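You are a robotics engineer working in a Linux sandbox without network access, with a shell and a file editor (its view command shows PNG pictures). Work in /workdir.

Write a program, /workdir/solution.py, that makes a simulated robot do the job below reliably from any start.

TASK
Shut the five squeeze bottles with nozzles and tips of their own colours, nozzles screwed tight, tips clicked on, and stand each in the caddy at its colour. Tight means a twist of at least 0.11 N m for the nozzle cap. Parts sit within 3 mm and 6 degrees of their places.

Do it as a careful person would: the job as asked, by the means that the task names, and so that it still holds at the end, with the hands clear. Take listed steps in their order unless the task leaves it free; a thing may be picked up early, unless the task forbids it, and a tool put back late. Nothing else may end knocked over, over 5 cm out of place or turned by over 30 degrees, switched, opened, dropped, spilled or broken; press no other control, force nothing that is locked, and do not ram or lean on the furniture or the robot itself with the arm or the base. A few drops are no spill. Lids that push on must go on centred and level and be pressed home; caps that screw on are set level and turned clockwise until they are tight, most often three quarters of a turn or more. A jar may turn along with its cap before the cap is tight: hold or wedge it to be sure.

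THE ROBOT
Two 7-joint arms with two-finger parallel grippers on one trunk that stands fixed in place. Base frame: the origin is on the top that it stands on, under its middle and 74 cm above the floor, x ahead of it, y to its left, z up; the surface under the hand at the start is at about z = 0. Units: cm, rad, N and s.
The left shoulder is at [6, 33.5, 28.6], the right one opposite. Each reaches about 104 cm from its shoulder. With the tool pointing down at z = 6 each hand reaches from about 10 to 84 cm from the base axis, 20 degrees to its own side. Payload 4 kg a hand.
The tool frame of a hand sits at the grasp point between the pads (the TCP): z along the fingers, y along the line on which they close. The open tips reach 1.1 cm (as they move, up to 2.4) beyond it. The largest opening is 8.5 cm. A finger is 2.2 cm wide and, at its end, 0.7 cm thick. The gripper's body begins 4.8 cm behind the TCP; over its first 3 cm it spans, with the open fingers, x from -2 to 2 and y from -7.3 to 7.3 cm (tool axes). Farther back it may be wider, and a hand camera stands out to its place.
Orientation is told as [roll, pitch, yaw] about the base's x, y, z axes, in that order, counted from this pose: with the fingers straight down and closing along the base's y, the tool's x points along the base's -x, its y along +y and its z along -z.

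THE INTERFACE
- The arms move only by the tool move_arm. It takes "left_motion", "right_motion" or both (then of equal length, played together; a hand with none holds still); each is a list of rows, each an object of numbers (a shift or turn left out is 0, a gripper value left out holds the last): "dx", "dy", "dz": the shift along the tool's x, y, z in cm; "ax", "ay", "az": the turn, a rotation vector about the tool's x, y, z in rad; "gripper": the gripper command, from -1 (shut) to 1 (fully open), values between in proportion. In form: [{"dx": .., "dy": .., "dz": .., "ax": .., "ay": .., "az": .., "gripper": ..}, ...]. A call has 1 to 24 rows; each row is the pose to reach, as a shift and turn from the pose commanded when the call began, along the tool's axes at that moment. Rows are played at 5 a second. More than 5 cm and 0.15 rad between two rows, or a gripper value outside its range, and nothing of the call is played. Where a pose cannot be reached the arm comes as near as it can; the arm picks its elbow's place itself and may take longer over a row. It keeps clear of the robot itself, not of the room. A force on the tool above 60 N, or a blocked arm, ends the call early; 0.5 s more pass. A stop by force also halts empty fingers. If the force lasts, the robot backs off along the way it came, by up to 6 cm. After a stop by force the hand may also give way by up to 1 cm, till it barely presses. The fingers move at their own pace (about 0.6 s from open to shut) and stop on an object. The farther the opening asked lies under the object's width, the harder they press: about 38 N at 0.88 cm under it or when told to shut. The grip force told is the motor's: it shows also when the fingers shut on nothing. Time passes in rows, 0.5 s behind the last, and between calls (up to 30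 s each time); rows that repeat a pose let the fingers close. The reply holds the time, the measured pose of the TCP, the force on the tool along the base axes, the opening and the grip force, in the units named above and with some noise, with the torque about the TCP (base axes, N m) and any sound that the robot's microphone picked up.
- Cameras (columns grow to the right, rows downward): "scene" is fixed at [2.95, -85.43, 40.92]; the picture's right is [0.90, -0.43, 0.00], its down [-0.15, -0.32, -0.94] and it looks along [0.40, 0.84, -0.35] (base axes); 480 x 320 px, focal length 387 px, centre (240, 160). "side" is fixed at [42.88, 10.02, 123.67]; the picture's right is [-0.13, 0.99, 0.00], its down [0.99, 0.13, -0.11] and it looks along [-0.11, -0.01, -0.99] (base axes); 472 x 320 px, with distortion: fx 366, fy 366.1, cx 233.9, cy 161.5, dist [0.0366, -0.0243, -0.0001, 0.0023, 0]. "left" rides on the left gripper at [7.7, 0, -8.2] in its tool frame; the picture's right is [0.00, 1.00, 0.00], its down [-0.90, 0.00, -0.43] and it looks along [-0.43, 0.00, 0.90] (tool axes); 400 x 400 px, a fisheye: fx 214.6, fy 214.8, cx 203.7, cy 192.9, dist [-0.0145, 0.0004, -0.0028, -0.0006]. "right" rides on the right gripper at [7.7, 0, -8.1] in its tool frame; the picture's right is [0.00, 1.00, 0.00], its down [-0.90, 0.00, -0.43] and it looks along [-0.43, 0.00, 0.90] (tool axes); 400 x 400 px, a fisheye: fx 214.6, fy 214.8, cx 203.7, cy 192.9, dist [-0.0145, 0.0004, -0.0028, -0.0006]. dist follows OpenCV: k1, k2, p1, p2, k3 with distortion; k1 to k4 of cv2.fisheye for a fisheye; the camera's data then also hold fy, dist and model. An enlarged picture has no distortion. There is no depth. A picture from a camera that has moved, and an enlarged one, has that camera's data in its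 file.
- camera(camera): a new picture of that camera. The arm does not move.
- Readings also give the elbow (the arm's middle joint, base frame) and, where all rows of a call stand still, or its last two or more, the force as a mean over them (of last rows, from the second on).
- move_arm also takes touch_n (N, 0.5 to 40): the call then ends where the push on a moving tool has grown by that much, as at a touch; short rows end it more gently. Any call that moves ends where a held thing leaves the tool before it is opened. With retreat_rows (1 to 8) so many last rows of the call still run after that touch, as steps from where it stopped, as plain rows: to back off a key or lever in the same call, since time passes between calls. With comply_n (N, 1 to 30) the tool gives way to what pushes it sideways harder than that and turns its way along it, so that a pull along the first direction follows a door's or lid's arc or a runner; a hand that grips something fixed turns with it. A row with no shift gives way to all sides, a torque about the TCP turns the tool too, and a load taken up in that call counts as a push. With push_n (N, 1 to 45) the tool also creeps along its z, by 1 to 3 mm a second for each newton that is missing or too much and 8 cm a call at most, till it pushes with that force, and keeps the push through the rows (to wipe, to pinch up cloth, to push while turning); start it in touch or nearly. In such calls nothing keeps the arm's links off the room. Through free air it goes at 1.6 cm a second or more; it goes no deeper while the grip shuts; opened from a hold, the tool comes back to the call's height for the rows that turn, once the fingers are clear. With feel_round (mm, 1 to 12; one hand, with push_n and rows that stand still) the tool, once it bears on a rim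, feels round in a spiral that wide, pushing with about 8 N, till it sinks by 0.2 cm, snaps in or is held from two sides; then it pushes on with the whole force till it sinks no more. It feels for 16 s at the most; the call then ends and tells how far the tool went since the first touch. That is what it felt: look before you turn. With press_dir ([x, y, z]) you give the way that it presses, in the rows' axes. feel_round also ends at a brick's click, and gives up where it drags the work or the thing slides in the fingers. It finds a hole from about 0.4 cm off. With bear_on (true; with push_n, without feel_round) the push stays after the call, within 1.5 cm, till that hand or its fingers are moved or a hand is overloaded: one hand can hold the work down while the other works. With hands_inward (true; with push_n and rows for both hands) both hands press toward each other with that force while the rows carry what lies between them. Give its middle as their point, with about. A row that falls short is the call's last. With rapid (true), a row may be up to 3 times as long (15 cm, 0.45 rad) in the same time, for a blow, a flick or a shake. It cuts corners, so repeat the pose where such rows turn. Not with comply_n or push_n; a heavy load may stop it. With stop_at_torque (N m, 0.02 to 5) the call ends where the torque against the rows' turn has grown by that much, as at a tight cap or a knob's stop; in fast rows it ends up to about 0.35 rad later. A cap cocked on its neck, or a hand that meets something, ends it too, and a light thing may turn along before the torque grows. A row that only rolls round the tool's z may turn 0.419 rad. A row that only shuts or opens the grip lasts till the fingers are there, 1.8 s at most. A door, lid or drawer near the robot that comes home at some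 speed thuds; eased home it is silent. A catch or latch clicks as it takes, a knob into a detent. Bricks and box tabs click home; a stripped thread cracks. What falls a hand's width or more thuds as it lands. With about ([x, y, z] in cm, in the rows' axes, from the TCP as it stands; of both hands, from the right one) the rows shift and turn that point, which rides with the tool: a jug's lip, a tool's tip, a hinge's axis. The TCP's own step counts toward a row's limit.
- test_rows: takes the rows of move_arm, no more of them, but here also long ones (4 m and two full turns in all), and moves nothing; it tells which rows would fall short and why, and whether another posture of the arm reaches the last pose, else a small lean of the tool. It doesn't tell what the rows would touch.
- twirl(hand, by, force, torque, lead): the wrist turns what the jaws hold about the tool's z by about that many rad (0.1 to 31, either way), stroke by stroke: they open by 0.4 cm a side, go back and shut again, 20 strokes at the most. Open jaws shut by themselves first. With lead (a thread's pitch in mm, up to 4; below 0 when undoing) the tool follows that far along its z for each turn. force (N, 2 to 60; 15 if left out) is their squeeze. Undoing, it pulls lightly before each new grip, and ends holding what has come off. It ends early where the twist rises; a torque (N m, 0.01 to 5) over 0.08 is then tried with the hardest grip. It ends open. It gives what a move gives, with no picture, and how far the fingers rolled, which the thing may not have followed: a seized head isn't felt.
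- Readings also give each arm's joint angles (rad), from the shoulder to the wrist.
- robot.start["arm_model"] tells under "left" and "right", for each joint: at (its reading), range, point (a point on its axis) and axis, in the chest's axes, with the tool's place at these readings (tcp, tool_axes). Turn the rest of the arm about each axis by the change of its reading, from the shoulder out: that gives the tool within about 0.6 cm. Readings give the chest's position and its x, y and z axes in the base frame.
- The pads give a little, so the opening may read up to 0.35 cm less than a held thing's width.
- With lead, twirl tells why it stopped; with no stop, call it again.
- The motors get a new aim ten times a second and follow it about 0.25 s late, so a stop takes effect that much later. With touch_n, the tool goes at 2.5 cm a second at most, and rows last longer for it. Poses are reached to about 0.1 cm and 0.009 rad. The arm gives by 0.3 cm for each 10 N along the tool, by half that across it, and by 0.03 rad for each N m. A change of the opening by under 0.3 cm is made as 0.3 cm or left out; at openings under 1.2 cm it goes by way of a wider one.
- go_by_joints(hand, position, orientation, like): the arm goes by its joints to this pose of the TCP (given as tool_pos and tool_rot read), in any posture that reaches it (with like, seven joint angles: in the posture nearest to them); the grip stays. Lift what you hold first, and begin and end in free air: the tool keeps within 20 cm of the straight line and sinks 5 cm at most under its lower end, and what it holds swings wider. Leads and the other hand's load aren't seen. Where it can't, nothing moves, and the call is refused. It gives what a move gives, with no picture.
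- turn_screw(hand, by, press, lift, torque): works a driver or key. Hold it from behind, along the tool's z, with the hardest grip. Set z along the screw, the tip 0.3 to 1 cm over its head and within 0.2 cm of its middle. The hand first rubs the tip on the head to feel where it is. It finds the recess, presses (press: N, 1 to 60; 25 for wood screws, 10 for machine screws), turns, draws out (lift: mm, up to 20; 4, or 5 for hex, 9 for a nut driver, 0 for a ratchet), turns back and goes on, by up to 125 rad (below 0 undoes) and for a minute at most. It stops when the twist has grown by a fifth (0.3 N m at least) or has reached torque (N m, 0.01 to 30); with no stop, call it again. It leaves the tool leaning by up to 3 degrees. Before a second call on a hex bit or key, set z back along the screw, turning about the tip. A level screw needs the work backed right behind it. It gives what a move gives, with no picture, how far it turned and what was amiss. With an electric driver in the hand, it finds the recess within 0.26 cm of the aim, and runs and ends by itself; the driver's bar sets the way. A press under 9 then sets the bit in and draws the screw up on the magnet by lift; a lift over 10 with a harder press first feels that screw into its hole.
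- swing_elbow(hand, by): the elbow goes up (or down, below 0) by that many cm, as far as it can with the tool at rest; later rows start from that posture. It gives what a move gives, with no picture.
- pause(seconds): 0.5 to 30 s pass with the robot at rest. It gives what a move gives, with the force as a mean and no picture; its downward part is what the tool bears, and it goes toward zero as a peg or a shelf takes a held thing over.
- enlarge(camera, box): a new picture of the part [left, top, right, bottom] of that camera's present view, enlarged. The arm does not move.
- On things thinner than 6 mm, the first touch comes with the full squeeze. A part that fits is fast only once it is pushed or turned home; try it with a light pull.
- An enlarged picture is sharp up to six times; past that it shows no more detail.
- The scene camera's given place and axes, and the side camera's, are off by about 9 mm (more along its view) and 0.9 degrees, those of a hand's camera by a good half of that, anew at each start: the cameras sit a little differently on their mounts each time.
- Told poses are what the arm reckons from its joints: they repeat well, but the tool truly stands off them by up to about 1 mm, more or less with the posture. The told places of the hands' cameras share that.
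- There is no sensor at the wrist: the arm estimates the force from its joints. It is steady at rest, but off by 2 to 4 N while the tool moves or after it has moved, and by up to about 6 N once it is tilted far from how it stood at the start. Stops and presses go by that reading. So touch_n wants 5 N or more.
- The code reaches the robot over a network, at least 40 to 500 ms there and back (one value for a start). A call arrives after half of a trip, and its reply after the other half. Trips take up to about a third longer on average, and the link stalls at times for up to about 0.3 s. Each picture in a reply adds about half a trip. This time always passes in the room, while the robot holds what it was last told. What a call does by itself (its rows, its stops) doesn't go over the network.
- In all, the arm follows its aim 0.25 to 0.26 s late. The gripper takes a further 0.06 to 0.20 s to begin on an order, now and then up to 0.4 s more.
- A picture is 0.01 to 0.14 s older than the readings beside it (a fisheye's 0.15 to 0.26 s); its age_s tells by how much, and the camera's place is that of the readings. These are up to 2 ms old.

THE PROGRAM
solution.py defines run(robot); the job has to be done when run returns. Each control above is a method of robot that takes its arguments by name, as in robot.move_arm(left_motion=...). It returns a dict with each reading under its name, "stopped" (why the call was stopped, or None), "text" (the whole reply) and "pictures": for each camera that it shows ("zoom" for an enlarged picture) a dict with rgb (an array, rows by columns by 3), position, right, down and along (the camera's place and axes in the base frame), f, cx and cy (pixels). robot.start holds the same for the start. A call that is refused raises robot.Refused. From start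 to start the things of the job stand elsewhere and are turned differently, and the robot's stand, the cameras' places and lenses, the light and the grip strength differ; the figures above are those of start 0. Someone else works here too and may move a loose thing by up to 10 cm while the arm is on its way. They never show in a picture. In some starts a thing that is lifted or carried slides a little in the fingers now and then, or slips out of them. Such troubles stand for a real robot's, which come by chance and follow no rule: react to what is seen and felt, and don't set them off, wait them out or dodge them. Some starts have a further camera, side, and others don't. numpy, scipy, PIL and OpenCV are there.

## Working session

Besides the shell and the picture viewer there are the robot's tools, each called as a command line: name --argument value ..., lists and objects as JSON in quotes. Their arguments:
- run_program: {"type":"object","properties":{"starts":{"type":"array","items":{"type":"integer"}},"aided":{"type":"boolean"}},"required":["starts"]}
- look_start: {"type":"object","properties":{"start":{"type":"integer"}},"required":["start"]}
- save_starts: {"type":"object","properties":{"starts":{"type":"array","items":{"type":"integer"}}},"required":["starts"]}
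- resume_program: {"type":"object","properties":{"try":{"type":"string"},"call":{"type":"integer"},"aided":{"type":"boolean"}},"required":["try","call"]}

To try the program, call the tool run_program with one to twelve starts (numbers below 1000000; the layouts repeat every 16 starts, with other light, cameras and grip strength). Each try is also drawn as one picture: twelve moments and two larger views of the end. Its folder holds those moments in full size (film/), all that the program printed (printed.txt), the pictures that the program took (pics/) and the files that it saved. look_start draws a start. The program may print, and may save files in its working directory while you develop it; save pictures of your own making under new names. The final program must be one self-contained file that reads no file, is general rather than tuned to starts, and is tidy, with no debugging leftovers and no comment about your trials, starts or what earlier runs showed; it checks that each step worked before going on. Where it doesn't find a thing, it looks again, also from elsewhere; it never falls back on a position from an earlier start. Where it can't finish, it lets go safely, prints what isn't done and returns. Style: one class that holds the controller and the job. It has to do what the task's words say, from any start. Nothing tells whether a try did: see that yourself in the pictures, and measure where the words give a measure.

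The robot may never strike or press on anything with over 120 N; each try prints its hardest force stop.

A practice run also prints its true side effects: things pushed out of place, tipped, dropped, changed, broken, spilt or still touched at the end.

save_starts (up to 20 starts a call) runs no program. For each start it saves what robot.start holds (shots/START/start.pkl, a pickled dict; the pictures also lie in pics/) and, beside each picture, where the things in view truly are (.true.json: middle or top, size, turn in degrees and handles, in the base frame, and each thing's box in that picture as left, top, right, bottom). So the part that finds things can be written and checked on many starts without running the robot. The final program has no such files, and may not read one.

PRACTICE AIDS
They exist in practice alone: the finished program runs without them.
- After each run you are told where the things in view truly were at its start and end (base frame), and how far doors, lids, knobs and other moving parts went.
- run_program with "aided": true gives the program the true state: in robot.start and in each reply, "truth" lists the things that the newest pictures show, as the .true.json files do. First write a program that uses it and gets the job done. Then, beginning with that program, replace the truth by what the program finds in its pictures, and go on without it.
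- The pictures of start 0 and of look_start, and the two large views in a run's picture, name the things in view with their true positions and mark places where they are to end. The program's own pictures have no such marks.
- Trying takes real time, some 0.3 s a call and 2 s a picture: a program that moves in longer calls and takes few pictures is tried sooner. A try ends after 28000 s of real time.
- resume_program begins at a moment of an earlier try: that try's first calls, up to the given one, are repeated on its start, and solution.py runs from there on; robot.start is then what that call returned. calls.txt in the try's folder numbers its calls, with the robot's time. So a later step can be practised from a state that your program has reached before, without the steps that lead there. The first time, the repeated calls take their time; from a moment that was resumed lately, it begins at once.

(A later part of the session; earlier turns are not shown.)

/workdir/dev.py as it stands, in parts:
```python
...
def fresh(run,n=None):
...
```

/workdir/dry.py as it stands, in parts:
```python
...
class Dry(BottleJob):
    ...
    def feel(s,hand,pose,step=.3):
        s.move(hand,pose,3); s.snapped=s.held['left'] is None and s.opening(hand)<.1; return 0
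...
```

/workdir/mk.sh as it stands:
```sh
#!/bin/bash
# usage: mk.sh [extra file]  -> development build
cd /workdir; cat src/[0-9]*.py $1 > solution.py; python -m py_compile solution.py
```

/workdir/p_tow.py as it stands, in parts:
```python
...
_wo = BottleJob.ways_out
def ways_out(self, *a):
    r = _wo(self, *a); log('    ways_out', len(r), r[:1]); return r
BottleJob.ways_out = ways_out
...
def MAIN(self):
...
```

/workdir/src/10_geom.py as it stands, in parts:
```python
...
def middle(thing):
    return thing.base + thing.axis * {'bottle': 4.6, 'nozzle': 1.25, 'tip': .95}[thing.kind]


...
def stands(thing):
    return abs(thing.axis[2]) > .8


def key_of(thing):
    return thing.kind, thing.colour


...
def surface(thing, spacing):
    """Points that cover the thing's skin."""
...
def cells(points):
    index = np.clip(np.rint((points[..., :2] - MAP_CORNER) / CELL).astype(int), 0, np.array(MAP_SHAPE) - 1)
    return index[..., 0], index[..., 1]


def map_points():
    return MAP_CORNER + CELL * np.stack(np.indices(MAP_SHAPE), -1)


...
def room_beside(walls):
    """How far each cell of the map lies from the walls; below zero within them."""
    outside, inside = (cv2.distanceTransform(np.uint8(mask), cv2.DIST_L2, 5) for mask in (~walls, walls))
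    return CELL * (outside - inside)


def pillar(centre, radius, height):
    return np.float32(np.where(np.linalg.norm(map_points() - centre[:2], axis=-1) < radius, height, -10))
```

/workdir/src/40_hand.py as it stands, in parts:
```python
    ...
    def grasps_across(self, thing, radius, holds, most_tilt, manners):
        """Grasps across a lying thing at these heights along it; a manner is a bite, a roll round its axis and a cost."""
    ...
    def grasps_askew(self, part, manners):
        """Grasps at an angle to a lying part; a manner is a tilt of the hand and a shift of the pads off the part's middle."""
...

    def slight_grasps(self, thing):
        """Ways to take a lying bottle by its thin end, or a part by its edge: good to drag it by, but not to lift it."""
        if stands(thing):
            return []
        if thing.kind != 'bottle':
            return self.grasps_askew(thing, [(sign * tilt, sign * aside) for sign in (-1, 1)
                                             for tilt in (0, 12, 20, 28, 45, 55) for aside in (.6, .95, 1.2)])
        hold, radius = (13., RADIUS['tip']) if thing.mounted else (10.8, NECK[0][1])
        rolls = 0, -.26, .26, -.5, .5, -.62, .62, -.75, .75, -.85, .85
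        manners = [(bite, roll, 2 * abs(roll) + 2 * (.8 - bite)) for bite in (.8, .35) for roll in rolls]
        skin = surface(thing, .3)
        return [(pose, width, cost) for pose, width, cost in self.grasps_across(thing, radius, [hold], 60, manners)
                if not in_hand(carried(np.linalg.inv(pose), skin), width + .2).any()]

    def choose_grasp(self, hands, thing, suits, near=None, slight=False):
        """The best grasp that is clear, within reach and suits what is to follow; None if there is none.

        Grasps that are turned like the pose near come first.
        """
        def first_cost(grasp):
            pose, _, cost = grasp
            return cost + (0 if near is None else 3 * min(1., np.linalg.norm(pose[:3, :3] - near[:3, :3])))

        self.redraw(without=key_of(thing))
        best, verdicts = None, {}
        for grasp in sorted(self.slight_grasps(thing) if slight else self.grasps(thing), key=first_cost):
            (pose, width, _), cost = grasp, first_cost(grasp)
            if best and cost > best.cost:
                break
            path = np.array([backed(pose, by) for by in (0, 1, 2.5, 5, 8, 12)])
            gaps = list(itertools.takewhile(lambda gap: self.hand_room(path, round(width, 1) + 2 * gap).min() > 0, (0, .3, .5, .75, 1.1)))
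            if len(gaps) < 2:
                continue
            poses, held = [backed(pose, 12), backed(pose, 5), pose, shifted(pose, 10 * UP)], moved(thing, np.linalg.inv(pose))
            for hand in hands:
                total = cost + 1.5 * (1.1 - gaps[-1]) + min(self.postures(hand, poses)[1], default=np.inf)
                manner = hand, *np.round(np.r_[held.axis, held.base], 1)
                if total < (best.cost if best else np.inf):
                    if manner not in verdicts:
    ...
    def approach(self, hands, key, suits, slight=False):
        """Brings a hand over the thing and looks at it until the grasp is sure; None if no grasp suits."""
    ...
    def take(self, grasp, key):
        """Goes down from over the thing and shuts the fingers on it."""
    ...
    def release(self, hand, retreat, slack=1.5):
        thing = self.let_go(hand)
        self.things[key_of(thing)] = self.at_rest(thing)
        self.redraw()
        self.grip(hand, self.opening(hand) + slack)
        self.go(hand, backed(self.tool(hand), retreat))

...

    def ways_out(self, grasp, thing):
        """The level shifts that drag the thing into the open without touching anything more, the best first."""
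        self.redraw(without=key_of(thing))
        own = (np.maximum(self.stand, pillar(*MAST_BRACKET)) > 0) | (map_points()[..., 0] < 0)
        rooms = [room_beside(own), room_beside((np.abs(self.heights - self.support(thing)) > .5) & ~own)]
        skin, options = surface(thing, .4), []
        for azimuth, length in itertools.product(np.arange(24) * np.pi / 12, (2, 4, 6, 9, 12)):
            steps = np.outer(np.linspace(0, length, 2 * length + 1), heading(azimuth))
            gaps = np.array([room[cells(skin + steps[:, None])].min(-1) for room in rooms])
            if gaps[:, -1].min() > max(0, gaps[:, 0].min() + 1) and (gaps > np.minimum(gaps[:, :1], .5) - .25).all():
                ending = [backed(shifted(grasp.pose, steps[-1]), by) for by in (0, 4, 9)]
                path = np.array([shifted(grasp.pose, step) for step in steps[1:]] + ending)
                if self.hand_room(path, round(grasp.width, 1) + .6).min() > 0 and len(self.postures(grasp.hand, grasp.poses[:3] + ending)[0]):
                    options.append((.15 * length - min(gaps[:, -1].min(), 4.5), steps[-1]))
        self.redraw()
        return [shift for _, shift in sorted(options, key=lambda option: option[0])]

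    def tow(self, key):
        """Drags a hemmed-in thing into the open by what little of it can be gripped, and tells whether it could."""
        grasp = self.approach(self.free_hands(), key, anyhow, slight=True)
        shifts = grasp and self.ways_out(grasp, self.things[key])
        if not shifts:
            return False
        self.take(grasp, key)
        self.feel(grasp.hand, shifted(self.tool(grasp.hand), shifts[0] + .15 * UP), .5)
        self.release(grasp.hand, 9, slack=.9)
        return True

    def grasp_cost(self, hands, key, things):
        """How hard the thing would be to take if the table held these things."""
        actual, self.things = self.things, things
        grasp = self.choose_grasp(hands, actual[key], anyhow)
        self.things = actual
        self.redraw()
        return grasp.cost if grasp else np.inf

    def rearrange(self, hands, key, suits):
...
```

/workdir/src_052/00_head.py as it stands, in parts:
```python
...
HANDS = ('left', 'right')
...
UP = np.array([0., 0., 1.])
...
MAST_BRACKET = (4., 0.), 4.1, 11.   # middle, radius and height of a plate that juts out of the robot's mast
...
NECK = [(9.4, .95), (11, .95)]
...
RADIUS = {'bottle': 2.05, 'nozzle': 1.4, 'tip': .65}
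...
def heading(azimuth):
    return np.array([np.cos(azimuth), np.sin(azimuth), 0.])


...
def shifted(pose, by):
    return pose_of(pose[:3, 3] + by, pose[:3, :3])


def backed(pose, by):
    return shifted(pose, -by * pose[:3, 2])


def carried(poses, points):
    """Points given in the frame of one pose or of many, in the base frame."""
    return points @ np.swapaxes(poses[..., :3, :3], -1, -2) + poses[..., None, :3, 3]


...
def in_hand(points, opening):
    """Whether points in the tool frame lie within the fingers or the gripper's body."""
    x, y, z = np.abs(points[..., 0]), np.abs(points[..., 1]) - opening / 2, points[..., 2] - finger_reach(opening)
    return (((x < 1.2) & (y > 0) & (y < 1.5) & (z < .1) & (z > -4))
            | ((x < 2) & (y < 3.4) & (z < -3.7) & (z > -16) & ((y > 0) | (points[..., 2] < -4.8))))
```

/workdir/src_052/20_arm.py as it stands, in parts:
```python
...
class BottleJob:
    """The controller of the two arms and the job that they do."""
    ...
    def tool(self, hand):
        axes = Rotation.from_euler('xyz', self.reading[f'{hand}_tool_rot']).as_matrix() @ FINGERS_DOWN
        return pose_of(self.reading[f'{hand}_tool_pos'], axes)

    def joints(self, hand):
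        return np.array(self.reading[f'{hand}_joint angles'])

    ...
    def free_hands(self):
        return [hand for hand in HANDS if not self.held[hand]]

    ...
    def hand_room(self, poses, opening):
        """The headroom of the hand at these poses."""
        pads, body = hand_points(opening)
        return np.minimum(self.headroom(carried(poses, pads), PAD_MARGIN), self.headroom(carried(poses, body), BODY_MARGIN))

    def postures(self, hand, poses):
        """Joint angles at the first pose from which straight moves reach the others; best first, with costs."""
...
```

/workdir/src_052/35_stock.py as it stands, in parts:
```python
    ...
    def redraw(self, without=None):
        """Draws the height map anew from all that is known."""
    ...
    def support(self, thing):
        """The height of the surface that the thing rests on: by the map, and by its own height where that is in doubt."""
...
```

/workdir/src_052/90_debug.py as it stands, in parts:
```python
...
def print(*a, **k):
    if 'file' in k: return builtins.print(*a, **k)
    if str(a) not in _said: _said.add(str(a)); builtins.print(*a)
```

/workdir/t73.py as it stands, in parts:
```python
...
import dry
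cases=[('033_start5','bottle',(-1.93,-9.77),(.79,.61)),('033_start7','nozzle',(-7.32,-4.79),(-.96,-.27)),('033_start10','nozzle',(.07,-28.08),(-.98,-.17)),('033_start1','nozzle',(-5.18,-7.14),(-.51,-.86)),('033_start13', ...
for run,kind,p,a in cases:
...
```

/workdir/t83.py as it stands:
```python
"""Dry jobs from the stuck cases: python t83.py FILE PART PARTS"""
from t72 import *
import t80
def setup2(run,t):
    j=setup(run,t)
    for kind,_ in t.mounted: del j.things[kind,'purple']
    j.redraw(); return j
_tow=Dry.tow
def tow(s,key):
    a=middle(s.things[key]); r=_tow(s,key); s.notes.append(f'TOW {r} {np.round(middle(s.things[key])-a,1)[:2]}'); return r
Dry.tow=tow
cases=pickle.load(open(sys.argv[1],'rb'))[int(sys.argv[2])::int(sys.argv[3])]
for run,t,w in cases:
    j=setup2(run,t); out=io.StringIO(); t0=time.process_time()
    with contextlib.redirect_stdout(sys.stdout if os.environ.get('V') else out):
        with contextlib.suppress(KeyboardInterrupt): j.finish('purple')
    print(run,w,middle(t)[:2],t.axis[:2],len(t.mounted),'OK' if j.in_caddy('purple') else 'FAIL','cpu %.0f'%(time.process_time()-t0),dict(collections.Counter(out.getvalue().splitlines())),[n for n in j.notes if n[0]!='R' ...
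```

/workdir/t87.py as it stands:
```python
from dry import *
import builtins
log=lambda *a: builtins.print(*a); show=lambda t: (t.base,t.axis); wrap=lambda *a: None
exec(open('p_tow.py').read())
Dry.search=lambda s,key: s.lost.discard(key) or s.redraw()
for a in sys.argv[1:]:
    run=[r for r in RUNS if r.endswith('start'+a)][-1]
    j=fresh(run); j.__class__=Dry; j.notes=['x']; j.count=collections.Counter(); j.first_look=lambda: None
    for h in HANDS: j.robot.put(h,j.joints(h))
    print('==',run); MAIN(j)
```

```bash
cd /workdir && export OMP_NUM_THREADS=1 OPENBLAS_NUM_THREADS=1 && cat > t88.py <<'EOF'
import sys; sys.argv=['x']
exec(open('t87.py').read())
_w=BottleJob.ways_out
def w(j,g,t):
    r=_w(j,g,t)
    if not r:
        print(g.hand,g.cost,g.pose,j.postures(g.hand,g.poses[:3]),[ (k,middle(x)) for k,x in j.things.items() if np.linalg.norm(middle(x)-middle(t))<20])
        j.redraw(without=key_of(t))
        for az in range(-150,30,30):
            e=[backed(shifted(g.pose,6*heading(np.radians(az))),b) for b in (0,4,9)]
            print(az,j.hand_room(np.array(e),2.5),len(j.postures(g.hand,g.poses[:3]+e)[0]),len(j.postures(g.hand,e)[0]))
        j.redraw()
    return r
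BottleJob.ways_out=w
run='033_start1'; j=fresh(run); j.__class__=Dry; j.notes=['x']; j.count=collections.Counter(); j.first_look=lambda: None
for h in HANDS: j.robot.put(h,j.joints(h))
MAIN(j)
EOF
timeout 500 python t88.py 2>&1 | cut -c1-260
```

```text
mode 1 yellow
LAID (array([32.84, 15.01,  0.65]), array([-0.08, -1.  ,  0.  ])) off [-0. -0.  0.]
LAID (array([31.21,  4.66,  1.4 ]), array([-0.08, -1.  ,  0.  ])) off [-0.06 -0.75  0.  ]
LAID (array([ 6.85, 24.82,  2.05]), array([0.77, 0.64, 0.  ])) off [-0. -0.  0.]
    ways_out 29 [array([-4.24,  4.24,  0.  ])]
    ways_out 31 [array([-4.24,  4.24,  0.  ])]
    ways_out 0 []
right 1.0708508878633611 [[ 0.77  0.56 -0.31 15.59]
 [ 0.64 -0.67  0.37 31.17]
 [ 0.   -0.48 -0.88  3.44]
 [ 0.    0.    0.    1.  ]] (array([[ 1.22,  0.74,  0.15,  1.47, -0.76,  0.87,  0.06],
       [ 1.03,  0.74, -0.18,  1.47, -0.48,  0.77, -0.13],
       [ 0.85,  0.78, -0.49,  1.47, -0.16,  0.72, -0.37],
       [ 0.71,  0.86, -0.77,  1.47,  0.19,  0.72, -0.63],
       [ 0.61,  0.96, -1.02,  1.47,  0.51,  0.78, -0.87],
       [ 0.54,  1.07, -1.24,  1.47,  0.78,  0.88, -1.05],
       [-2.43, -0.86,  2.37,  1.47,  0.19,  0.72, -0.63],
       [-2.29, -0.78,  2.65,  1.47, -0.16,  0.72, -0.37],
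       [-2.53, -0.96,  2.12,  1.47,  0.51,  0.78, -0.87],
       [ 0.51,  1.2 , -1.44,  1.47,  1.  ,  1.01, -1.18],
       [-2.6 , -1.07,  1.9 ,  1.47,  0.78,  0.88, -1.05],
       [ 0.51,  1.33, -1.62,  1.47,  1.19,  1.17, -1.27],
       [-2.63, -1.2 ,  1.7 ,  1.47,  1.  ,  1.01, -1.18],
       [-2.63, -1.33,  1.52,  1.47,  1.19,  1.17, -1.27]]), array([0.07, 0.09, 0.4 , 0.61, 0.7 , 1.06, 1.28, 1.29, 1.32, 1.48, 1.62, 1.97, 1.99, 2.43])) [(('bottle', 'teal'), array([26.63, 29.36,  5.5 ])), (('bottle', 'yellow'), array([10.37, 27.78,  2.05]))]
-150 [-32.59 -23.61   8.2 ] 13 13
-120 [0.3  3.52 8.2 ] 14 15
-90 [-2.69  1.9   8.2 ] 14 14
-60 [-1.97  3.79  8.2 ] 14 14
-30 [-1.97  3.81  8.2 ] 14 16
0 [-9.17 -5.75 -2.17] 0 0
yellow: the yellow bottle cannot be grasped
yellow in caddy False
```

```bash
cd /workdir && export OMP_NUM_THREADS=1 OPENBLAS_NUM_THREADS=1 && python - <<'EOF'
p='src/40_hand.py'; s=open(p).read()
a=s.index("    def slight_grasps("); b=s.index("    def choose_grasp(")
s=s[:a]+'''    def slight_grasps(self, thing):
        """Ways to take a lying bottle by its thin end, or a part by its edge: not to lift it, but to tow it into the open."""
        if stands(thing):
            return []
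        if thing.kind == 'bottle':
            hold, radius = (13., RADIUS['tip']) if thing.mounted else (10.8, NECK[0][1])
            rolls = 0, -.26, .26, -.5, .5, -.62, .62, -.75, .75, -.85, .85
            manners = [(bite, roll, 2 * abs(roll) + 2 * (.8 - bite)) for bite in (.8, .35) for roll in rolls]
            grasps = self.grasps_across(thing, radius, [hold], 60, manners)
        else:
            grasps = self.grasps_askew(thing, [(sign * tilt, sign * aside) for sign in (-1, 1)
                                               for tilt in (0, 12, 20, 28, 45, 55) for aside in (.6, .95, 1.2)])
        skin, shifts = surface(thing, .3), self.ways_out(thing)
        return [(pose, width, cost) for pose, width, cost in grasps
                if not in_hand(carried(np.linalg.inv(pose), skin), width + .2).any() and any(self.towings(pose, width, shifts))]

    def ways_out(self, thing):
        """The level shifts that bring the thing into the open without touching anything more, the best first."""
        own = (np.maximum(self.stand, pillar(*MAST_BRACKET)) > 0) | (map_points()[..., 0] < 0)
        rooms = [room_beside(own), room_beside((np.abs(self.heights - self.support(thing)) > .5) & ~own)]
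        skin, options = surface(thing, .4), []
        for azimuth, length in itertools.product(np.arange(24) * np.pi / 12, (2, 4, 6, 9, 12)):
            steps = np.outer(np.linspace(0, length, 2 * length + 1), heading(azimuth))
            gaps = np.array([room[cells(skin + steps[:, None])].min(-1) for room in rooms])
            if gaps[:, -1].min() > max(0, gaps[:, 0].min() + 1) and (gaps > np.minimum(gaps[:, :1], .5) - .25).all():
                options.append((.15 * length - min(gaps[:, -1].min(), 4.5), steps[-1]))
        return [shift for _, shift in sorted(options, key=lambda option: option[0])]

    def towings(self, pose, width, shifts):
        """Those of the shifts that leave the hand clear as it tows from that pose and backs off, each with its poses."""
        opening = round(width, 1) + .6
        for shift in shifts if self.hand_room(pose, opening) > 0 else ():
            poses = [shifted(pose, share * shift) for share in np.linspace(0, 1, 13)]
            poses += [backed(poses[-1], by) for by in (4, 9)]
            if self.hand_room(np.array(poses), opening).min() > 0:
                yield Record(shift=shift, poses=poses)

'''+s[b:]
a=s.index("    def ways_out(self, grasp, thing):"); b=s.index("    def grasp_cost(")
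s=s[:a]+'''    def tow(self, key):
        """Drags a hemmed-in thing into the open by what little of it can be gripped, and tells whether it could."""
        grasp = self.approach(self.free_hands(), key, anyhow, slight=True)
        if not grasp:
            return False
        hand = grasp.hand
        self.redraw(without=key)
        towing = next((towing for towing in self.towings(grasp.pose, grasp.width, self.ways_out(self.things[key]))
                       if len(self.postures(hand, grasp.poses[:2] + towing.poses)[0])), None)
        self.redraw()
        if not towing:
            self.failures[hand].append(grasp.pose)
            return False
        self.take(grasp, key)
        self.feel(hand, shifted(self.tool(hand), towing.shift + .15 * UP), .5)
        self.release(hand, 9, slack=.9)
        return True

'''+s[b:]
open(p,'w').write(s)
s=open('p_tow.py').read()
s=s.replace("r = _wo(self, *a); log('    ways_out', len(r), r[:1]); return r","r = _wo(self, *a); return r")
open('p_tow.py','w').write(s)
EOF
(timeout 570 python t83.py bad_bottle_1.pkl 0 1 > o1.txt 2>&1 & (timeout 200 python t87.py 1 13 > o3.txt 2>&1; timeout 360 python t83.py bad_nozzle_1.pkl 0 1 > o2.txt 2>&1); wait); cat o3.txt; for f in o1.txt o2.txt; do echo $(grep -c OK $f) of $(wc -l < $f); grep -v "OK cpu [0-9]* {}" $f | cut -c1-200; done; grep -o "cpu [0-9]*" o1.txt o2.txt | awk '{print $2}' | sort -n | tail -3
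```

```text
33 of 38
033_start0 stand [ 6.46 -1.87] [-0.37 -0.93] 0 FAIL cpu 2 {'purple: the purple bottle cannot be grasped': 1} ['TOW False [0. 0.]']
033_start3 stand [6.92 2.29] [-0.65  0.76] 0 FAIL cpu 2 {'purple: the purple bottle cannot be grasped': 1} ['TOW False [0. 0.]']
033_start9 caddy [37.04  6.32] [-0.12  0.99] 0 FAIL cpu 2 {'purple: the purple bottle cannot be grasped': 1} ['TOW False [0. 0.]']
033_start7 stand [7.35 1.77] [-0.65  0.76] 1 FAIL cpu 2 {'purple: the purple bottle cannot be grasped': 1} ['TOW False [0. 0.]']
033_start13 caddy [29.56  9.19] [0.01 1.  ] 0 FAIL cpu 2 {'purple: the purple bottle cannot be grasped': 1} ['TOW False [0. 0.]']
18 of 25
033_start3 caddy [27.27 31.19] [ 0.1 -1. ] 0 FAIL cpu 7 {'purple: the purple nozzle cannot be grasped': 1} ['TOW False [0. 0.]', 'TOW False [0. 0.]']
033_start5 stand [ 6.37 -0.83] [-0.71 -0.7 ] 0 FAIL cpu 6 {'purple: the purple nozzle cannot be grasped': 1} ['TOW False [0. 0.]', 'TOW False [0. 0.]']
033_start13 stand [ 3.05 -5.54] [-0.68 -0.73] 0 FAIL cpu 6 {'purple: the purple nozzle cannot be grasped': 1} ['TOW False [0. 0.]', 'TOW False [0. 0.]']
033_start1 stand [ 4.61 -3.88] [-0.79 -0.62] 0 FAIL cpu 6 {'purple: the purple nozzle cannot be grasped': 1} ['TOW False [0. 0.]', 'TOW False [0. 0.]']
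033_start9 stand [2.62 6.65] [ 0.24 -0.97] 0 FAIL cpu 6 {'purple: the purple nozzle cannot be grasped': 1} ['TOW False [0. 0.]', 'TOW False [0. 0.]']
033_start13 stand [6.15 1.87] [ 0.65 -0.76] 0 FAIL cpu 6 {'purple: the purple nozzle cannot be grasped': 1} ['TOW False [0. 0.]', 'TOW False [0. 0.]']
033_start2 stand [5.57 1.87] [-0.8  0.6] 0 FAIL cpu 6 {'purple: the purple nozzle cannot be grasped': 1} ['TOW False [0. 0.]', 'TOW False [0. 0.]']
12
13
14
```

```bash
cd /workdir && ./mk.sh p_tow.py
```

```text
(no output)
```

run_program --starts '[0,1,13,10]' --aided true

```text
start 0: the program ran to its end; ended at 919 s after 554 calls; force stops 0; side effects: none; picture: runs/055_start0/film.png
truly, at the start (base frame, cm): bottle caddy middle [37.5, 9.9, 2.1], turned -85.0 degrees; squeeze bottle middle [40.8, 45.3, 6.4], turned 97.0 degrees; squeeze bottle middle [19.3, 63.0, 2.1], turned 59.0 degrees; squeeze bottle middle [40.6, 37.6, 6.4], turned 74.0 degrees; squeeze bottle middle [18.9, 24.1, 5.5], turned 79.0 degrees; squeeze bottle middle [29.8, 40.0, 6.4], turned -105.0 degrees; nozzle cap middle [45.6, -21.9, 2.3], turned 100.0 degrees; tip cap middle [42.0, -6.7, 0.6], turned 109.0 degrees; nozzle cap middle [35.1, -41.2, 1.4], turned -33.0 degrees; tip cap middle [46.5, 0.3, 0.7], turned -171.0 degrees; nozzle cap middle [39.8, -15.9, 2.3], turned 134.0 degrees; tip cap middle [25.8, -41.2, 0.7], turned -6.0 degrees; nozzle cap middle [43.5, -38.1, 1.4], turned -82.0 degrees; tip cap middle [56.4, -15.7, 0.7], turned -36.0 degrees; nozzle cap middle [27.9, 4.2, 1.4], turned -110.0 degrees; tip cap middle [56.0, -24.0, 0.7], turned 5.0 degrees
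truly, at the end (base frame, cm): bottle caddy middle [37.5, 9.9, 2.1], turned -85.0 degrees; squeeze bottle middle [40.8, 45.3, 6.4], turned 97.0 degrees; squeeze bottle middle [38.0, 15.6, 6.5], turned 152.0 degrees; squeeze bottle middle [40.6, 37.6, 6.4], turned 74.0 degrees; squeeze bottle middle [22.9, -2.9, 5.5], turned 49.0 degrees; squeeze bottle middle [29.8, 40.0, 6.4], turned -105.0 degrees; nozzle cap middle [45.6, -21.9, 2.3], turned 100.0 degrees; tip cap middle [42.0, -6.7, 0.6], turned 109.0 degrees; nozzle cap middle [38.0, 15.6, 12.7], turned -52.0 degrees; tip cap middle [38.0, 15.6, 14.4], turned 82.0 degrees; nozzle cap middle [39.8, -15.9, 2.3], turned 134.0 degrees; tip cap middle [25.8, -41.2, 0.7], turned -6.0 degrees; nozzle cap middle [43.5, -38.1, 1.4], turned -82.0 degrees; tip cap middle [56.4, -15.7, 0.7], turned -36.0 degrees; nozzle cap middle [27.9, 4.2, 1.4], turned -110.0 degrees; tip cap middle [56.0, -24.0, 0.7], turned 5.0 degrees
mode 1 yellow
lay tip the yellow tip slipped out of the right hand
lay nozzle probe: no slight grasp at the target
yellow: the yellow bottle slipped out of the left hand
yellow in caddy True
clock 919 calls 554 cpu 82

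start 1: the program ran to its end; ended at 1429 s after 799 calls; force stops 0; side effects: none; picture: runs/055_start1/film.png
truly, at the start (base frame, cm): bottle caddy middle [37.1, 7.6, 2.1], turned -95.0 degrees; squeeze bottle middle [40.5, 43.6, 6.4], turned -69.0 degrees; squeeze bottle middle [28.0, 61.5, 2.1], turned 4.0 degrees; squeeze bottle middle [39.3, 35.9, 6.4], turned 101.0 degrees; squeeze bottle middle [26.5, 29.2, 6.4], turned -160.0 degrees; squeeze bottle middle [16.0, 33.3, 5.5], turned -29.0 degrees; nozzle cap middle [33.6, -28.8, 2.3], turned -119.0 degrees; tip cap middle [52.2, -21.9, 0.7], turned -20.0 degrees; nozzle cap middle [51.4, -30.8, 1.4], turned 67.0 degrees; tip cap middle [23.2, -38.7, 0.7], turned -86.0 degrees; nozzle cap middle [41.3, -23.4, 2.3], turned -1.0 degrees; tip cap middle [43.7, -39.2, 0.7], turned -61.0 degrees; nozzle cap middle [20.7, 15.9, 1.4], turned -133.0 degrees; tip cap middle [19.8, -1.0, 0.7], turned 4.0 degrees; nozzle cap middle [29.2, -30.2, 2.3], turned -24.0 degrees; tip cap middle [21.5, -11.8, 0.6], turned -170.0 degrees
truly, at the end (base frame, cm): bottle caddy middle [37.1, 7.6, 2.1], turned -95.0 degrees; squeeze bottle middle [40.5, 43.6, 6.4], turned -69.0 degrees; squeeze bottle middle [38.6, 13.0, 6.5], turned -171.0 degrees; squeeze bottle middle [39.3, 35.9, 6.4], turned 101.0 degrees; squeeze bottle middle [26.5, 29.2, 6.4], turned -160.0 degrees; squeeze bottle middle [15.2, -10.9, 5.5], turned 31.0 degrees; nozzle cap middle [33.3, -28.6, 2.3], turned 151.0 degrees; tip cap middle [52.2, -21.9, 0.7], turned -20.0 degrees; nozzle cap middle [38.6, 13.0, 12.7], turned -78.0 degrees; tip cap middle [38.6, 13.0, 14.4], turned -104.0 degrees; nozzle cap middle [41.3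, -23.1, 2.3], turned 88.0 degrees; tip cap middle [43.7, -39.2, 0.7], turned -61.0 degrees; nozzle cap middle [33.7, -18.6, 2.3], turned 67.0 degrees; tip cap middle [19.8, -1.0, 0.7], turned 4.0 degrees; nozzle cap middle [29.4, -29.8, 2.3], turned 65.0 degrees; tip cap middle [21.5, -11.8, 0.6], turned -170.0 degrees
mode 1 yellow
lay tip the right hand did not get the yellow tip
yellow in caddy True
clock 1429 calls 799 cpu 153

start 13: the program ran to its end; ended at 204 s after 154 calls; force stops 0; side effects: none; picture: runs/055_start13/film.png
truly, at the start (base frame, cm): bottle caddy middle [35.8, 9.0, 2.1], turned -90.0 degrees; squeeze bottle middle [36.3, 41.7, 6.4], turned 80.0 degrees; squeeze bottle middle [15.2, 56.2, 2.1], turned 87.0 degrees; squeeze bottle middle [36.4, 34.9, 6.4], turned -160.0 degrees; squeeze bottle middle [16.4, 29.7, 5.5], turned 21.0 degrees; squeeze bottle middle [24.1, 38.4, 6.4], turned 100.0 degrees; nozzle cap middle [43.4, -3.0, 1.4], turned -8.0 degrees; tip cap middle [24.7, 1.2, 0.7], turned -25.0 degrees; nozzle cap middle [50.4, -15.1, 1.4], turned 75.0 degrees; tip cap middle [24.3, -19.1, 1.6], turned 108.0 degrees; nozzle cap middle [30.2, -23.2, 2.3], turned -107.0 degrees; tip cap middle [25.1, -3.9, 0.7], turned -17.0 degrees; nozzle cap middle [33.6, -39.2, 1.4], turned -163.0 degrees; tip cap middle [48.8, -5.9, 0.7], turned -12.0 degrees; nozzle cap middle [42.4, -37.7, 1.4], turned -141.0 degrees; tip cap middle [23.6, 21.5, 0.7], turned -169.0 degrees
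truly, at the end (base frame, cm): bottle caddy middle [35.8, 9.0, 2.1], turned -90.0 degrees; squeeze bottle middle [36.3, 41.7, 6.4], turned 80.0 degrees; squeeze bottle middle [15.2, 56.2, 2.1], turned 87.0 degrees; squeeze bottle middle [36.4, 34.9, 6.4], turned -160.0 degrees; squeeze bottle middle [16.6, -6.1, 5.5], turned 80.0 degrees; squeeze bottle middle [24.1, 38.4, 6.4], turned 100.0 degrees; nozzle cap middle [43.4, -3.0, 1.4], turned -8.0 degrees; tip cap middle [24.7, 1.2, 0.7], turned -25.0 degrees; nozzle cap middle [50.4, -15.1, 1.4], turned 75.0 degrees; tip cap middle [24.0, -19.2, 1.5], turned -162.0 degrees; nozzle cap middle [29.8, -23.0, 2.3], turned 162.0 degrees; tip cap middle [25.1, -3.9, 0.7], turned -17.0 degrees; nozzle cap middle [33.6, -39.2, 1.4], turned -163.0 degrees; tip cap middle [48.8, -5.9, 0.7], turned -12.0 degrees; nozzle cap middle [42.4, -37.7, 1.4], turned -141.0 degrees; tip cap middle [35.1, -17.1, 1.5], turned 23.0 degrees
mode 0 yellow
EXC AttributeError("Can't get local object 'MAIN.<locals>.stop'")
clock 204 calls 154 cpu 30

start 10: the program ran to its end; ended at 649 s after 500 calls; force stops 0; side effects: none; picture: runs/055_start10/film.png
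truly, at the start (base frame, cm): bottle caddy middle [37.6, 14.5, 2.1], turned 82.0 degrees; squeeze bottle middle [36.6, 47.4, 6.4], turned 19.0 degrees; squeeze bottle middle [29.8, 66.5, 2.1], turned -3.0 degrees; squeeze bottle middle [36.2, 40.1, 6.4], turned 1.0 degrees; squeeze bottle middle [25.0, 32.8, 6.4], turned -142.0 degrees; squeeze bottle middle [23.0, 43.6, 6.4], turned -160.0 degrees; nozzle cap middle [27.5, -34.1, 1.4], turned -86.0 degrees; tip cap middle [55.8, -10.1, 0.7], turned 162.0 degrees; nozzle cap middle [28.4, -16.4, 2.3], turned 171.0 degrees; tip cap middle [34.9, -4.4, 1.6], turned 104.0 degrees; nozzle cap middle [35.2, -20.7, 2.3], turned 154.0 degrees; tip cap middle [42.5, -6.7, 1.6], turned 111.0 degrees; nozzle cap middle [36.7, -28.9, 2.3], turned -135.0 degrees; tip cap middle [17.6, -10.4, 0.7], turned -61.0 degrees; nozzle cap middle [47.9, -16.4, 2.3], turned 48.0 degrees; tip cap middle [17.8, 7.3, 0.7], turned 67.0 degrees
truly, at the end (base frame, cm): bottle caddy middle [37.6, 14.5, 2.1], turned 82.0 degrees; squeeze bottle middle [36.6, 47.4, 6.4], turned 19.0 degrees; squeeze bottle middle [32.4, 69.4, 2.1], turned -1.0 degrees; squeeze bottle middle [36.2, 40.1, 6.4], turned 1.0 degrees; squeeze bottle middle [25.0, 32.8, 6.4], turned -142.0 degrees; squeeze bottle middle [23.0, 43.6, 6.4], turned -160.0 degrees; nozzle cap middle [26.6, -36.0, 1.4], turned -176.0 degrees; tip cap middle [54.4, -11.4, 0.6], turned 71.0 degrees; nozzle cap middle [32.4, -14.9, 2.3], turned 83.0 degrees; tip cap middle [33.5, -10.2, 1.5], turned 14.0 degrees; nozzle cap middle [40.9, -22.0, 2.3], turned 69.0 degrees; tip cap middle [40.1, -10.2, 1.5], turned -160.0 degrees; nozzle cap middle [36.5, -28.6, 2.3], turned 137.0 degrees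; tip cap middle [16.4, -10.6, 0.6], turned 114.0 degrees; nozzle cap middle [47.6, -16.2, 2.3], turned 136.0 degrees; tip cap middle [17.8, 7.3, 0.7], turned 67.0 degrees
mode 2 yellow
('bottle', 'yellow') tow True planned [1.16 1.22 0.  ] seen [1.07 1.43 0.  ]
('bottle', 'yellow') tow True planned [1.48 1.27 0.  ] seen [1.46 1.25 0.  ]
('tip', 'pink') tow True planned [-1.53 -1.25  0.  ] seen [-1.45 -1.3   0.  ]
('tip', 'yellow') tow True planned [-1.42 -5.7  -0.  ] seen [-1.38 -5.77  0.  ]
('tip', 'orange') tow True planned [-2.3  -3.48 -0.  ] seen [-2.29 -3.62  0.  ]
('tip', 'teal') tow setback the left hand did not get the teal tip
('tip', 'purple') tow False planned [0. 0. 0.] seen [-0.3   0.04  0.  ]
('nozzle', 'pink') tow True planned [-0.48 -2.65  0.  ] seen [-0.83 -1.84  0.  ]
('nozzle', 'yellow') tow True planned [3.2  1.54 0.  ] seen [3.97 1.44 0.  ]
('nozzle', 'orange') tow True planned [ 4.98 -0.96  0.  ] seen [ 5.8  -1.24  0.  ]
clock 648 calls 500 cpu 70
```

```bash
cd /workdir; for s in 0 1; do echo "== $s"; grep -n "LAID\| tow\|SETBACK\|!!\|rearrange" runs/055_start$s/log.txt | cut -c1-200; done; echo; grep -A14 " tow \[bottle" runs/055_start1/log.txt | cut -c1-210 | head -40; echo; grep -B3 -A8 "take.*teal" runs/055_start10/log.txt | cut -c1-250
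```

```text
== 0
63:#149 !! the yellow tip slipped out of the right hand
102:LAID b:yellow [ 6.71 24.57  2.05] [0.78 0.63 0.  ]  off [-0.07 -0.33  0.  ]
108:356s #221   rearrange [left], [bottle, yellow], 
117:356s #221    tow [bottle, yellow]
130:356s #221    tow -> True
135:393s #238   rearrange [left], [bottle, yellow], 
160:429s #261   rearrange [left], [bottle, yellow], 
194:#305 !! the yellow bottle slipped out of the left hand
195:!! SETBACK the yellow bottle slipped out of the left hand
== 1
119:LAID n:yellow [31.53  5.48  1.4 ] [-0.1  -0.99  0.  ]  off [0.23 0.09 0.  ]
122:425s #272 rearrange [left, right], [bottle, yellow], 
172:LAID b:yellow [ 7.24 24.77  2.05] [0.75 0.66 0.  ]  off [0.34 0.   0.  ]
175:575s #359  rearrange [right], [nozzle, yellow], 
184:575s #359   tow [nozzle, yellow]
196:575s #359   tow -> True
200:610s #374   rearrange [left], [bottle, yellow], 
209:610s #374    tow [bottle, yellow]
221:610s #374    tow -> True
226:641s #390   rearrange [left], [bottle, yellow], 
271:721s #424   rearrange [left], [bottle, yellow], 
311:765s #446   rearrange [left], [bottle, yellow], 
351:806s #469   rearrange [left], [bottle, yellow], 
391:846s #491   rearrange [left], [bottle, yellow], 
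431:887s #513   rearrange [left], [bottle, yellow], 
471:926s #535   rearrange [left], [bottle, yellow], 
511:968s #557   rearrange [left], [bottle, yellow], 

610s #374    tow [bottle, yellow]
610s #374     choose_grasp -> {hand=left pose=<[15.96 32.81  3.35] x[-0.52 -0.16  0.84] z[-0.57 -0.67 -0.48]> width=1.90 cost=2.83 opening=3.50}
614s #375     travel left, [<[22.79 40.79  9.15] x[-0.52 -0.16  0.84] z[-0.57 -0.67 -0.48]>, <[18.81 
623s #381     examine -> b:yellow [ 7.15 24.59  2.05] [0.75 0.66 0.  ]  err [ 0.17  0.03 -0.05] tilt 90
627s #384     examine -> b:yellow [ 7.16 24.6   2.05] [0.75 0.66 0.  ]  err [ 0.18  0.04 -0.05] tilt 90
627s #384     choose_grasp -> {hand=left pose=<[15.82 32.71  3.35] x[-0.52 -0.16  0.84] z[-0.56 -0.67 -0.48]> width=1.90 cost=2.55 opening=3.50}
627s #384     take {hand=left pose=<[15.82 32.71  3.35] x[-0.52 -0.16  0.84] z[-0.56 -0.67 -0.48]> width=1.90 cost=2.55 opening=3.50}, [bottle, yellow]
629s #385      feel -> 0.14
633s #386      close_on -> True
627s #384     take -> None
634s #387     feel -> 0.07
638s #388     release left, 9
610s #374    tow -> True
641s #390  choose_grasp -> {hand=right pose=<[26.89  7.98  2.55] x[0.1 1.  0. ] z[ 0.  0. -1.]> width=2.80 cost=0.53 opening=4.40}
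641s #390  choose_grasp -> {hand=right pose=<[ 18.5  -32.66   2.67] x[ 0.13 -0.7  -0.71] z[-0.13  0.7  -0.71]> width=1.30 cost=2.89 opening=2.90}

415s #309  examine -> t:teal [17.24 -9.48  0.65] [ 0.49 -0.87  0.  ]  err [ 0.1   0.09 -0.05] tilt 90
418s #312  examine -> t:teal [17.23 -9.49  0.65] [ 0.49 -0.87  0.  ]  err [ 0.09  0.09 -0.05] tilt 90
418s #312  choose_grasp -> {hand=left pose=<[19.54 -9.28  2.67] x[-0.62 -0.35  0.71] z[-0.62 -0.35 -0.71]> width=1.90 cost=4.57 opening=3.50}
418s #312  take {hand=left pose=<[19.54 -9.28  2.67] x[-0.62 -0.35  0.71] z[-0.62 -0.35 -0.71]> width=1.90 cost=4.57 opening=3.50}, [tip, teal]
421s #313   feel -> 0.04
424s #314   close_on -> False
426s #315 recover the left hand did not get the teal tip
429s #317  take_stock [17.23 -9.49  0.65]
430s #318   travel left, [<[28.29  9.08 35.81] x[-0.87 -0.5   0.01] z[-0.01 -0.   -1.  ]>]
436s #325   travel left, [<[37.79  3.59 35.81] x[-0.   -1.    0.01] z[-0.   -0.01 -1.  ]>]
443s #332   travel left, [<[47.29  9.08 35.81] x[ 0.87 -0.5   0.01] z[ 0.01 -0.   -1.  ]>]
452s #340   travel right, [<[24.72 -9.49 30.57] x[1.  0.  0.1] z[ 0.1  0.  -1. ]>]
```

```bash
cd /workdir && sed -n 222,350p runs/055_start1/log.txt | grep -v "choose_grasp -> None\|fit v\|feel ->\|take \|travel" | cut -c1-200; sed -n 222,350p runs/055_start1/log.txt | grep -c "choose_grasp -> None"
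```

```text
641s #390  choose_grasp -> {hand=right pose=<[26.89  7.98  2.55] x[0.1 1.  0. ] z[ 0.  0. -1.]> width=2.80 cost=0.53 opening=4.40}
641s #390  choose_grasp -> {hand=right pose=<[ 18.5  -32.66   2.67] x[ 0.13 -0.7  -0.71] z[-0.13  0.7  -0.71]> width=1.30 cost=2.89 opening=2.90}
641s #390  hold_up_lying yellow
641s #390   rearrange [left], [bottle, yellow], 
641s #390    choose_grasp -> {hand=right pose=<[18.11 30.85  2.46] x[0.75 0.66 0.  ] z[ 0.  0. -1.]> width=4.10 cost=0.81 opening=5.70}
643s #391     make_way -> True
661s #399    examine -> b:yellow [12.6  26.13  2.05] [0.76 0.65 0.  ]  err [-0.14 -0.07 -0.05] tilt 90
665s #402    examine -> b:yellow [12.64 26.13  2.05] [0.76 0.66 0.  ]  err [-0.11 -0.07 -0.05] tilt 90
665s #402    choose_grasp -> {hand=right pose=<[17.91 30.7   2.46] x[0.76 0.66 0.  ] z[ 0.  0. -1.]> width=4.10 cost=0.43 opening=5.70}
670s #404     close_on -> True
675s #408    put_down right, False, 
#408 way right gap -inf corners 4 cpu 0 [ 1.35  1.04 -0.08  0.95  0.07  1.16 -0.7 ] [ 1.34  0.76 -0.08  1.49  0.06  0.89 -2.61] [ 0.78 -0.36  0.91  2.11  1.45  0.81 -1.21]
675s #408      make_way -> True
#411 way right gap 3.0 corners 3 cpu 0 [ 1.35  1.04 -0.08  0.95  0.07  1.16 -0.7 ] [ 1.34  0.76 -0.08  1.49  0.06  0.89 -2.61] [ 0.58 -0.35  1.48  1.94 -0.78  0.67  1.73]
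#414 refused
718s #422     release right, 9
721s #424  choose_grasp -> {hand=right pose=<[26.9   8.03  2.55] x[-0.1 -1.   0. ] z[ 0.  0. -1.]> width=2.80 cost=0.10 opening=4.40}
721s #424  choose_grasp -> {hand=right pose=<[ 18.5  -32.66   2.67] x[ 0.13 -0.7  -0.71] z[-0.13  0.7  -0.71]> width=1.30 cost=3.06 opening=2.90}
721s #424  hold_up_lying yellow
721s #424   rearrange [left], [bottle, yellow], 
721s #424    choose_grasp -> {hand=right pose=<[15.95 19.89  2.46] x[ 0.38 -0.92  0.  ] z[ 0.  0. -1.]> width=4.10 cost=0.78 opening=5.70}
726s #428    examine -> b:yellow [13.23 26.28  2.05] [ 0.38 -0.92  0.  ]  err [-0.16 -0.2  -0.05] tilt 90
729s #431    examine -> b:yellow [13.24 26.27  2.05] [ 0.38 -0.92  0.  ]  err [-0.15 -0.21 -0.05] tilt 90
729s #431    choose_grasp -> {hand=right pose=<[15.91 19.83  2.46] x[ 0.38 -0.92  0.  ] z[ 0.  0. -1.]> width=4.10 cost=0.81 opening=5.70}
735s #433     close_on -> True
739s #437    put_down right, False, 
762s #444     release right, 9
765s #446  choose_grasp -> {hand=right pose=<[26.9   8.03  2.55] x[-0.1 -1.   0. ] z[ 0.  0. -1.]> width=2.80 cost=0.52 opening=4.40}
765s #446  choose_grasp -> {hand=right pose=<[ 18.5  -32.66   2.67] x[ 0.13 -0.7  -0.71] z[-0.13  0.7  -0.71]> width=1.30 cost=2.92 opening=2.90}
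765s #446  hold_up_lying yellow
765s #446   rearrange [left], [bottle, yellow], 
765s #446    choose_grasp -> {hand=right pose=<[20.16 17.2   2.46] x[0.71 0.71 0.  ] z[ 0.  0. -1.]> width=4.10 cost=0.06 opening=5.70}
770s #450    examine -> b:yellow [16.72 13.7   2.05] [0.71 0.7  0.  ]  err [-0.08 -0.02 -0.05] tilt 90
773s #453    examine -> b:yellow [16.73 13.72  2.05] [0.71 0.7  0.  ]  err [-0.07 -0.01 -0.05] tilt 90
773s #453    choose_grasp -> {hand=right pose=<[20.12 17.08  2.46] x[0.71 0.7  0.  ] z[ 0.  0. -1.]> width=4.10 cost=0.09 opening=5.70}
779s #455     close_on -> True
783s #459    put_down right, False, 
803s #467     release right, 9
806s #469  choose_grasp -> {hand=right pose=<[26.9   8.03  2.55] x[-0.1 -1.   0. ] z[ 0.  0. -1.]> width=2.80 cost=0.36 opening=4.40}
806s #469  choose_grasp -> {hand=right pose=<[ 18.5  -32.66   2.67] x[ 0.13 -0.7  -0.71] z[-0.13  0.7  -0.71]> width=1.30 cost=2.98 opening=2.90}
806s #469  hold_up_lying yellow
58
```

```bash
cd /workdir && ls && wc -l src/*.py && cat mk.sh && diff -rq src src_052
```

```text
__pycache__
bad_bottle_1.pkl
bad_nozzle_1.pkl
bad_tip_1.pkl
d1.txt
d2.txt
dev.py
dry.py
e1.py
e2.py
e3.py
e4.py
final_049.py
final_052.py
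g1.py
k1.py
last.sh
legs.pkl
lg.sh
m_corner.py
m_look.py
m_one.py
m_stuck.py
mk.sh
o1
o1.txt
o2
o2.txt
o3.txt
o53.txt
o53b.txt
p_tow.py
pairs.pkl
pics
probe2.py
probe_base.py
pv.py
px.py
px0.pkl
px1.pkl
raw.py
ref
ref_old
rooms.py
runs
shots
solution.py
src
src_029
src_033
src_037
src_038
src_048
src_049
src_052
start0
stuck.pkl
sub.py
sv.py
t1.py
t10.py
t11.py
t12.py
t13.py
t14.py
t15.py
t16.py
t17.py
t18.py
t19.py
t2.py
t20.py
t21.py
t22.py
t23.py
t24.py
t25.py
t26.py
t27.py
t28.py
t29.py
t3.py
t30.py
t31.py
t32.py
t33.py
t34.py
t35.py
t36.py
t37.py
t38.py
t39.py
t4.py
t40.py
t41.py
t42.py
t43.py
t44.py
t45.py
t46.py
t47.py
t48.py
t49.py
t5.py
t50.py
t51.pkl
t51.py
t52.py
t53.py
t54.py
t55.py
t56.py
t57.py
t58.py
t59.py
t6.py
t60.py
t61.py
t62.py
t63.py
t64.py
t65.py
t66.py
t67.py
t68.py
t69.py
t69_0.pkl
t69_1.pkl
t7.py
t70.py
t70_0.pkl
t70_1.pkl
t71.py
t72.py
t73.py
t74.py
t8.py
t80.py
t81.py
t82.py
t83.py
t84.py
t85.py
t86.py
t87.py
t88.py
t9.py
util.py
v
views
zs.py
   190 src/00_head.py
   191 src/10_geom.py
   375 src/20_arm.py
   432 src/30_see.py
   203 src/35_stock.py
   344 src/40_hand.py
   456 src/50_job.py
   116 src/90_debug.py
  2307 total
#!/bin/bash
# usage: mk.sh [extra file]  -> development build
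cd /workdir; cat src/[0-9]*.py $1 > solution.py; python -m py_compile solution.py
Files src/10_geom.py and src_052/10_geom.py differ
Files src/40_hand.py and src_052/40_hand.py differ
```

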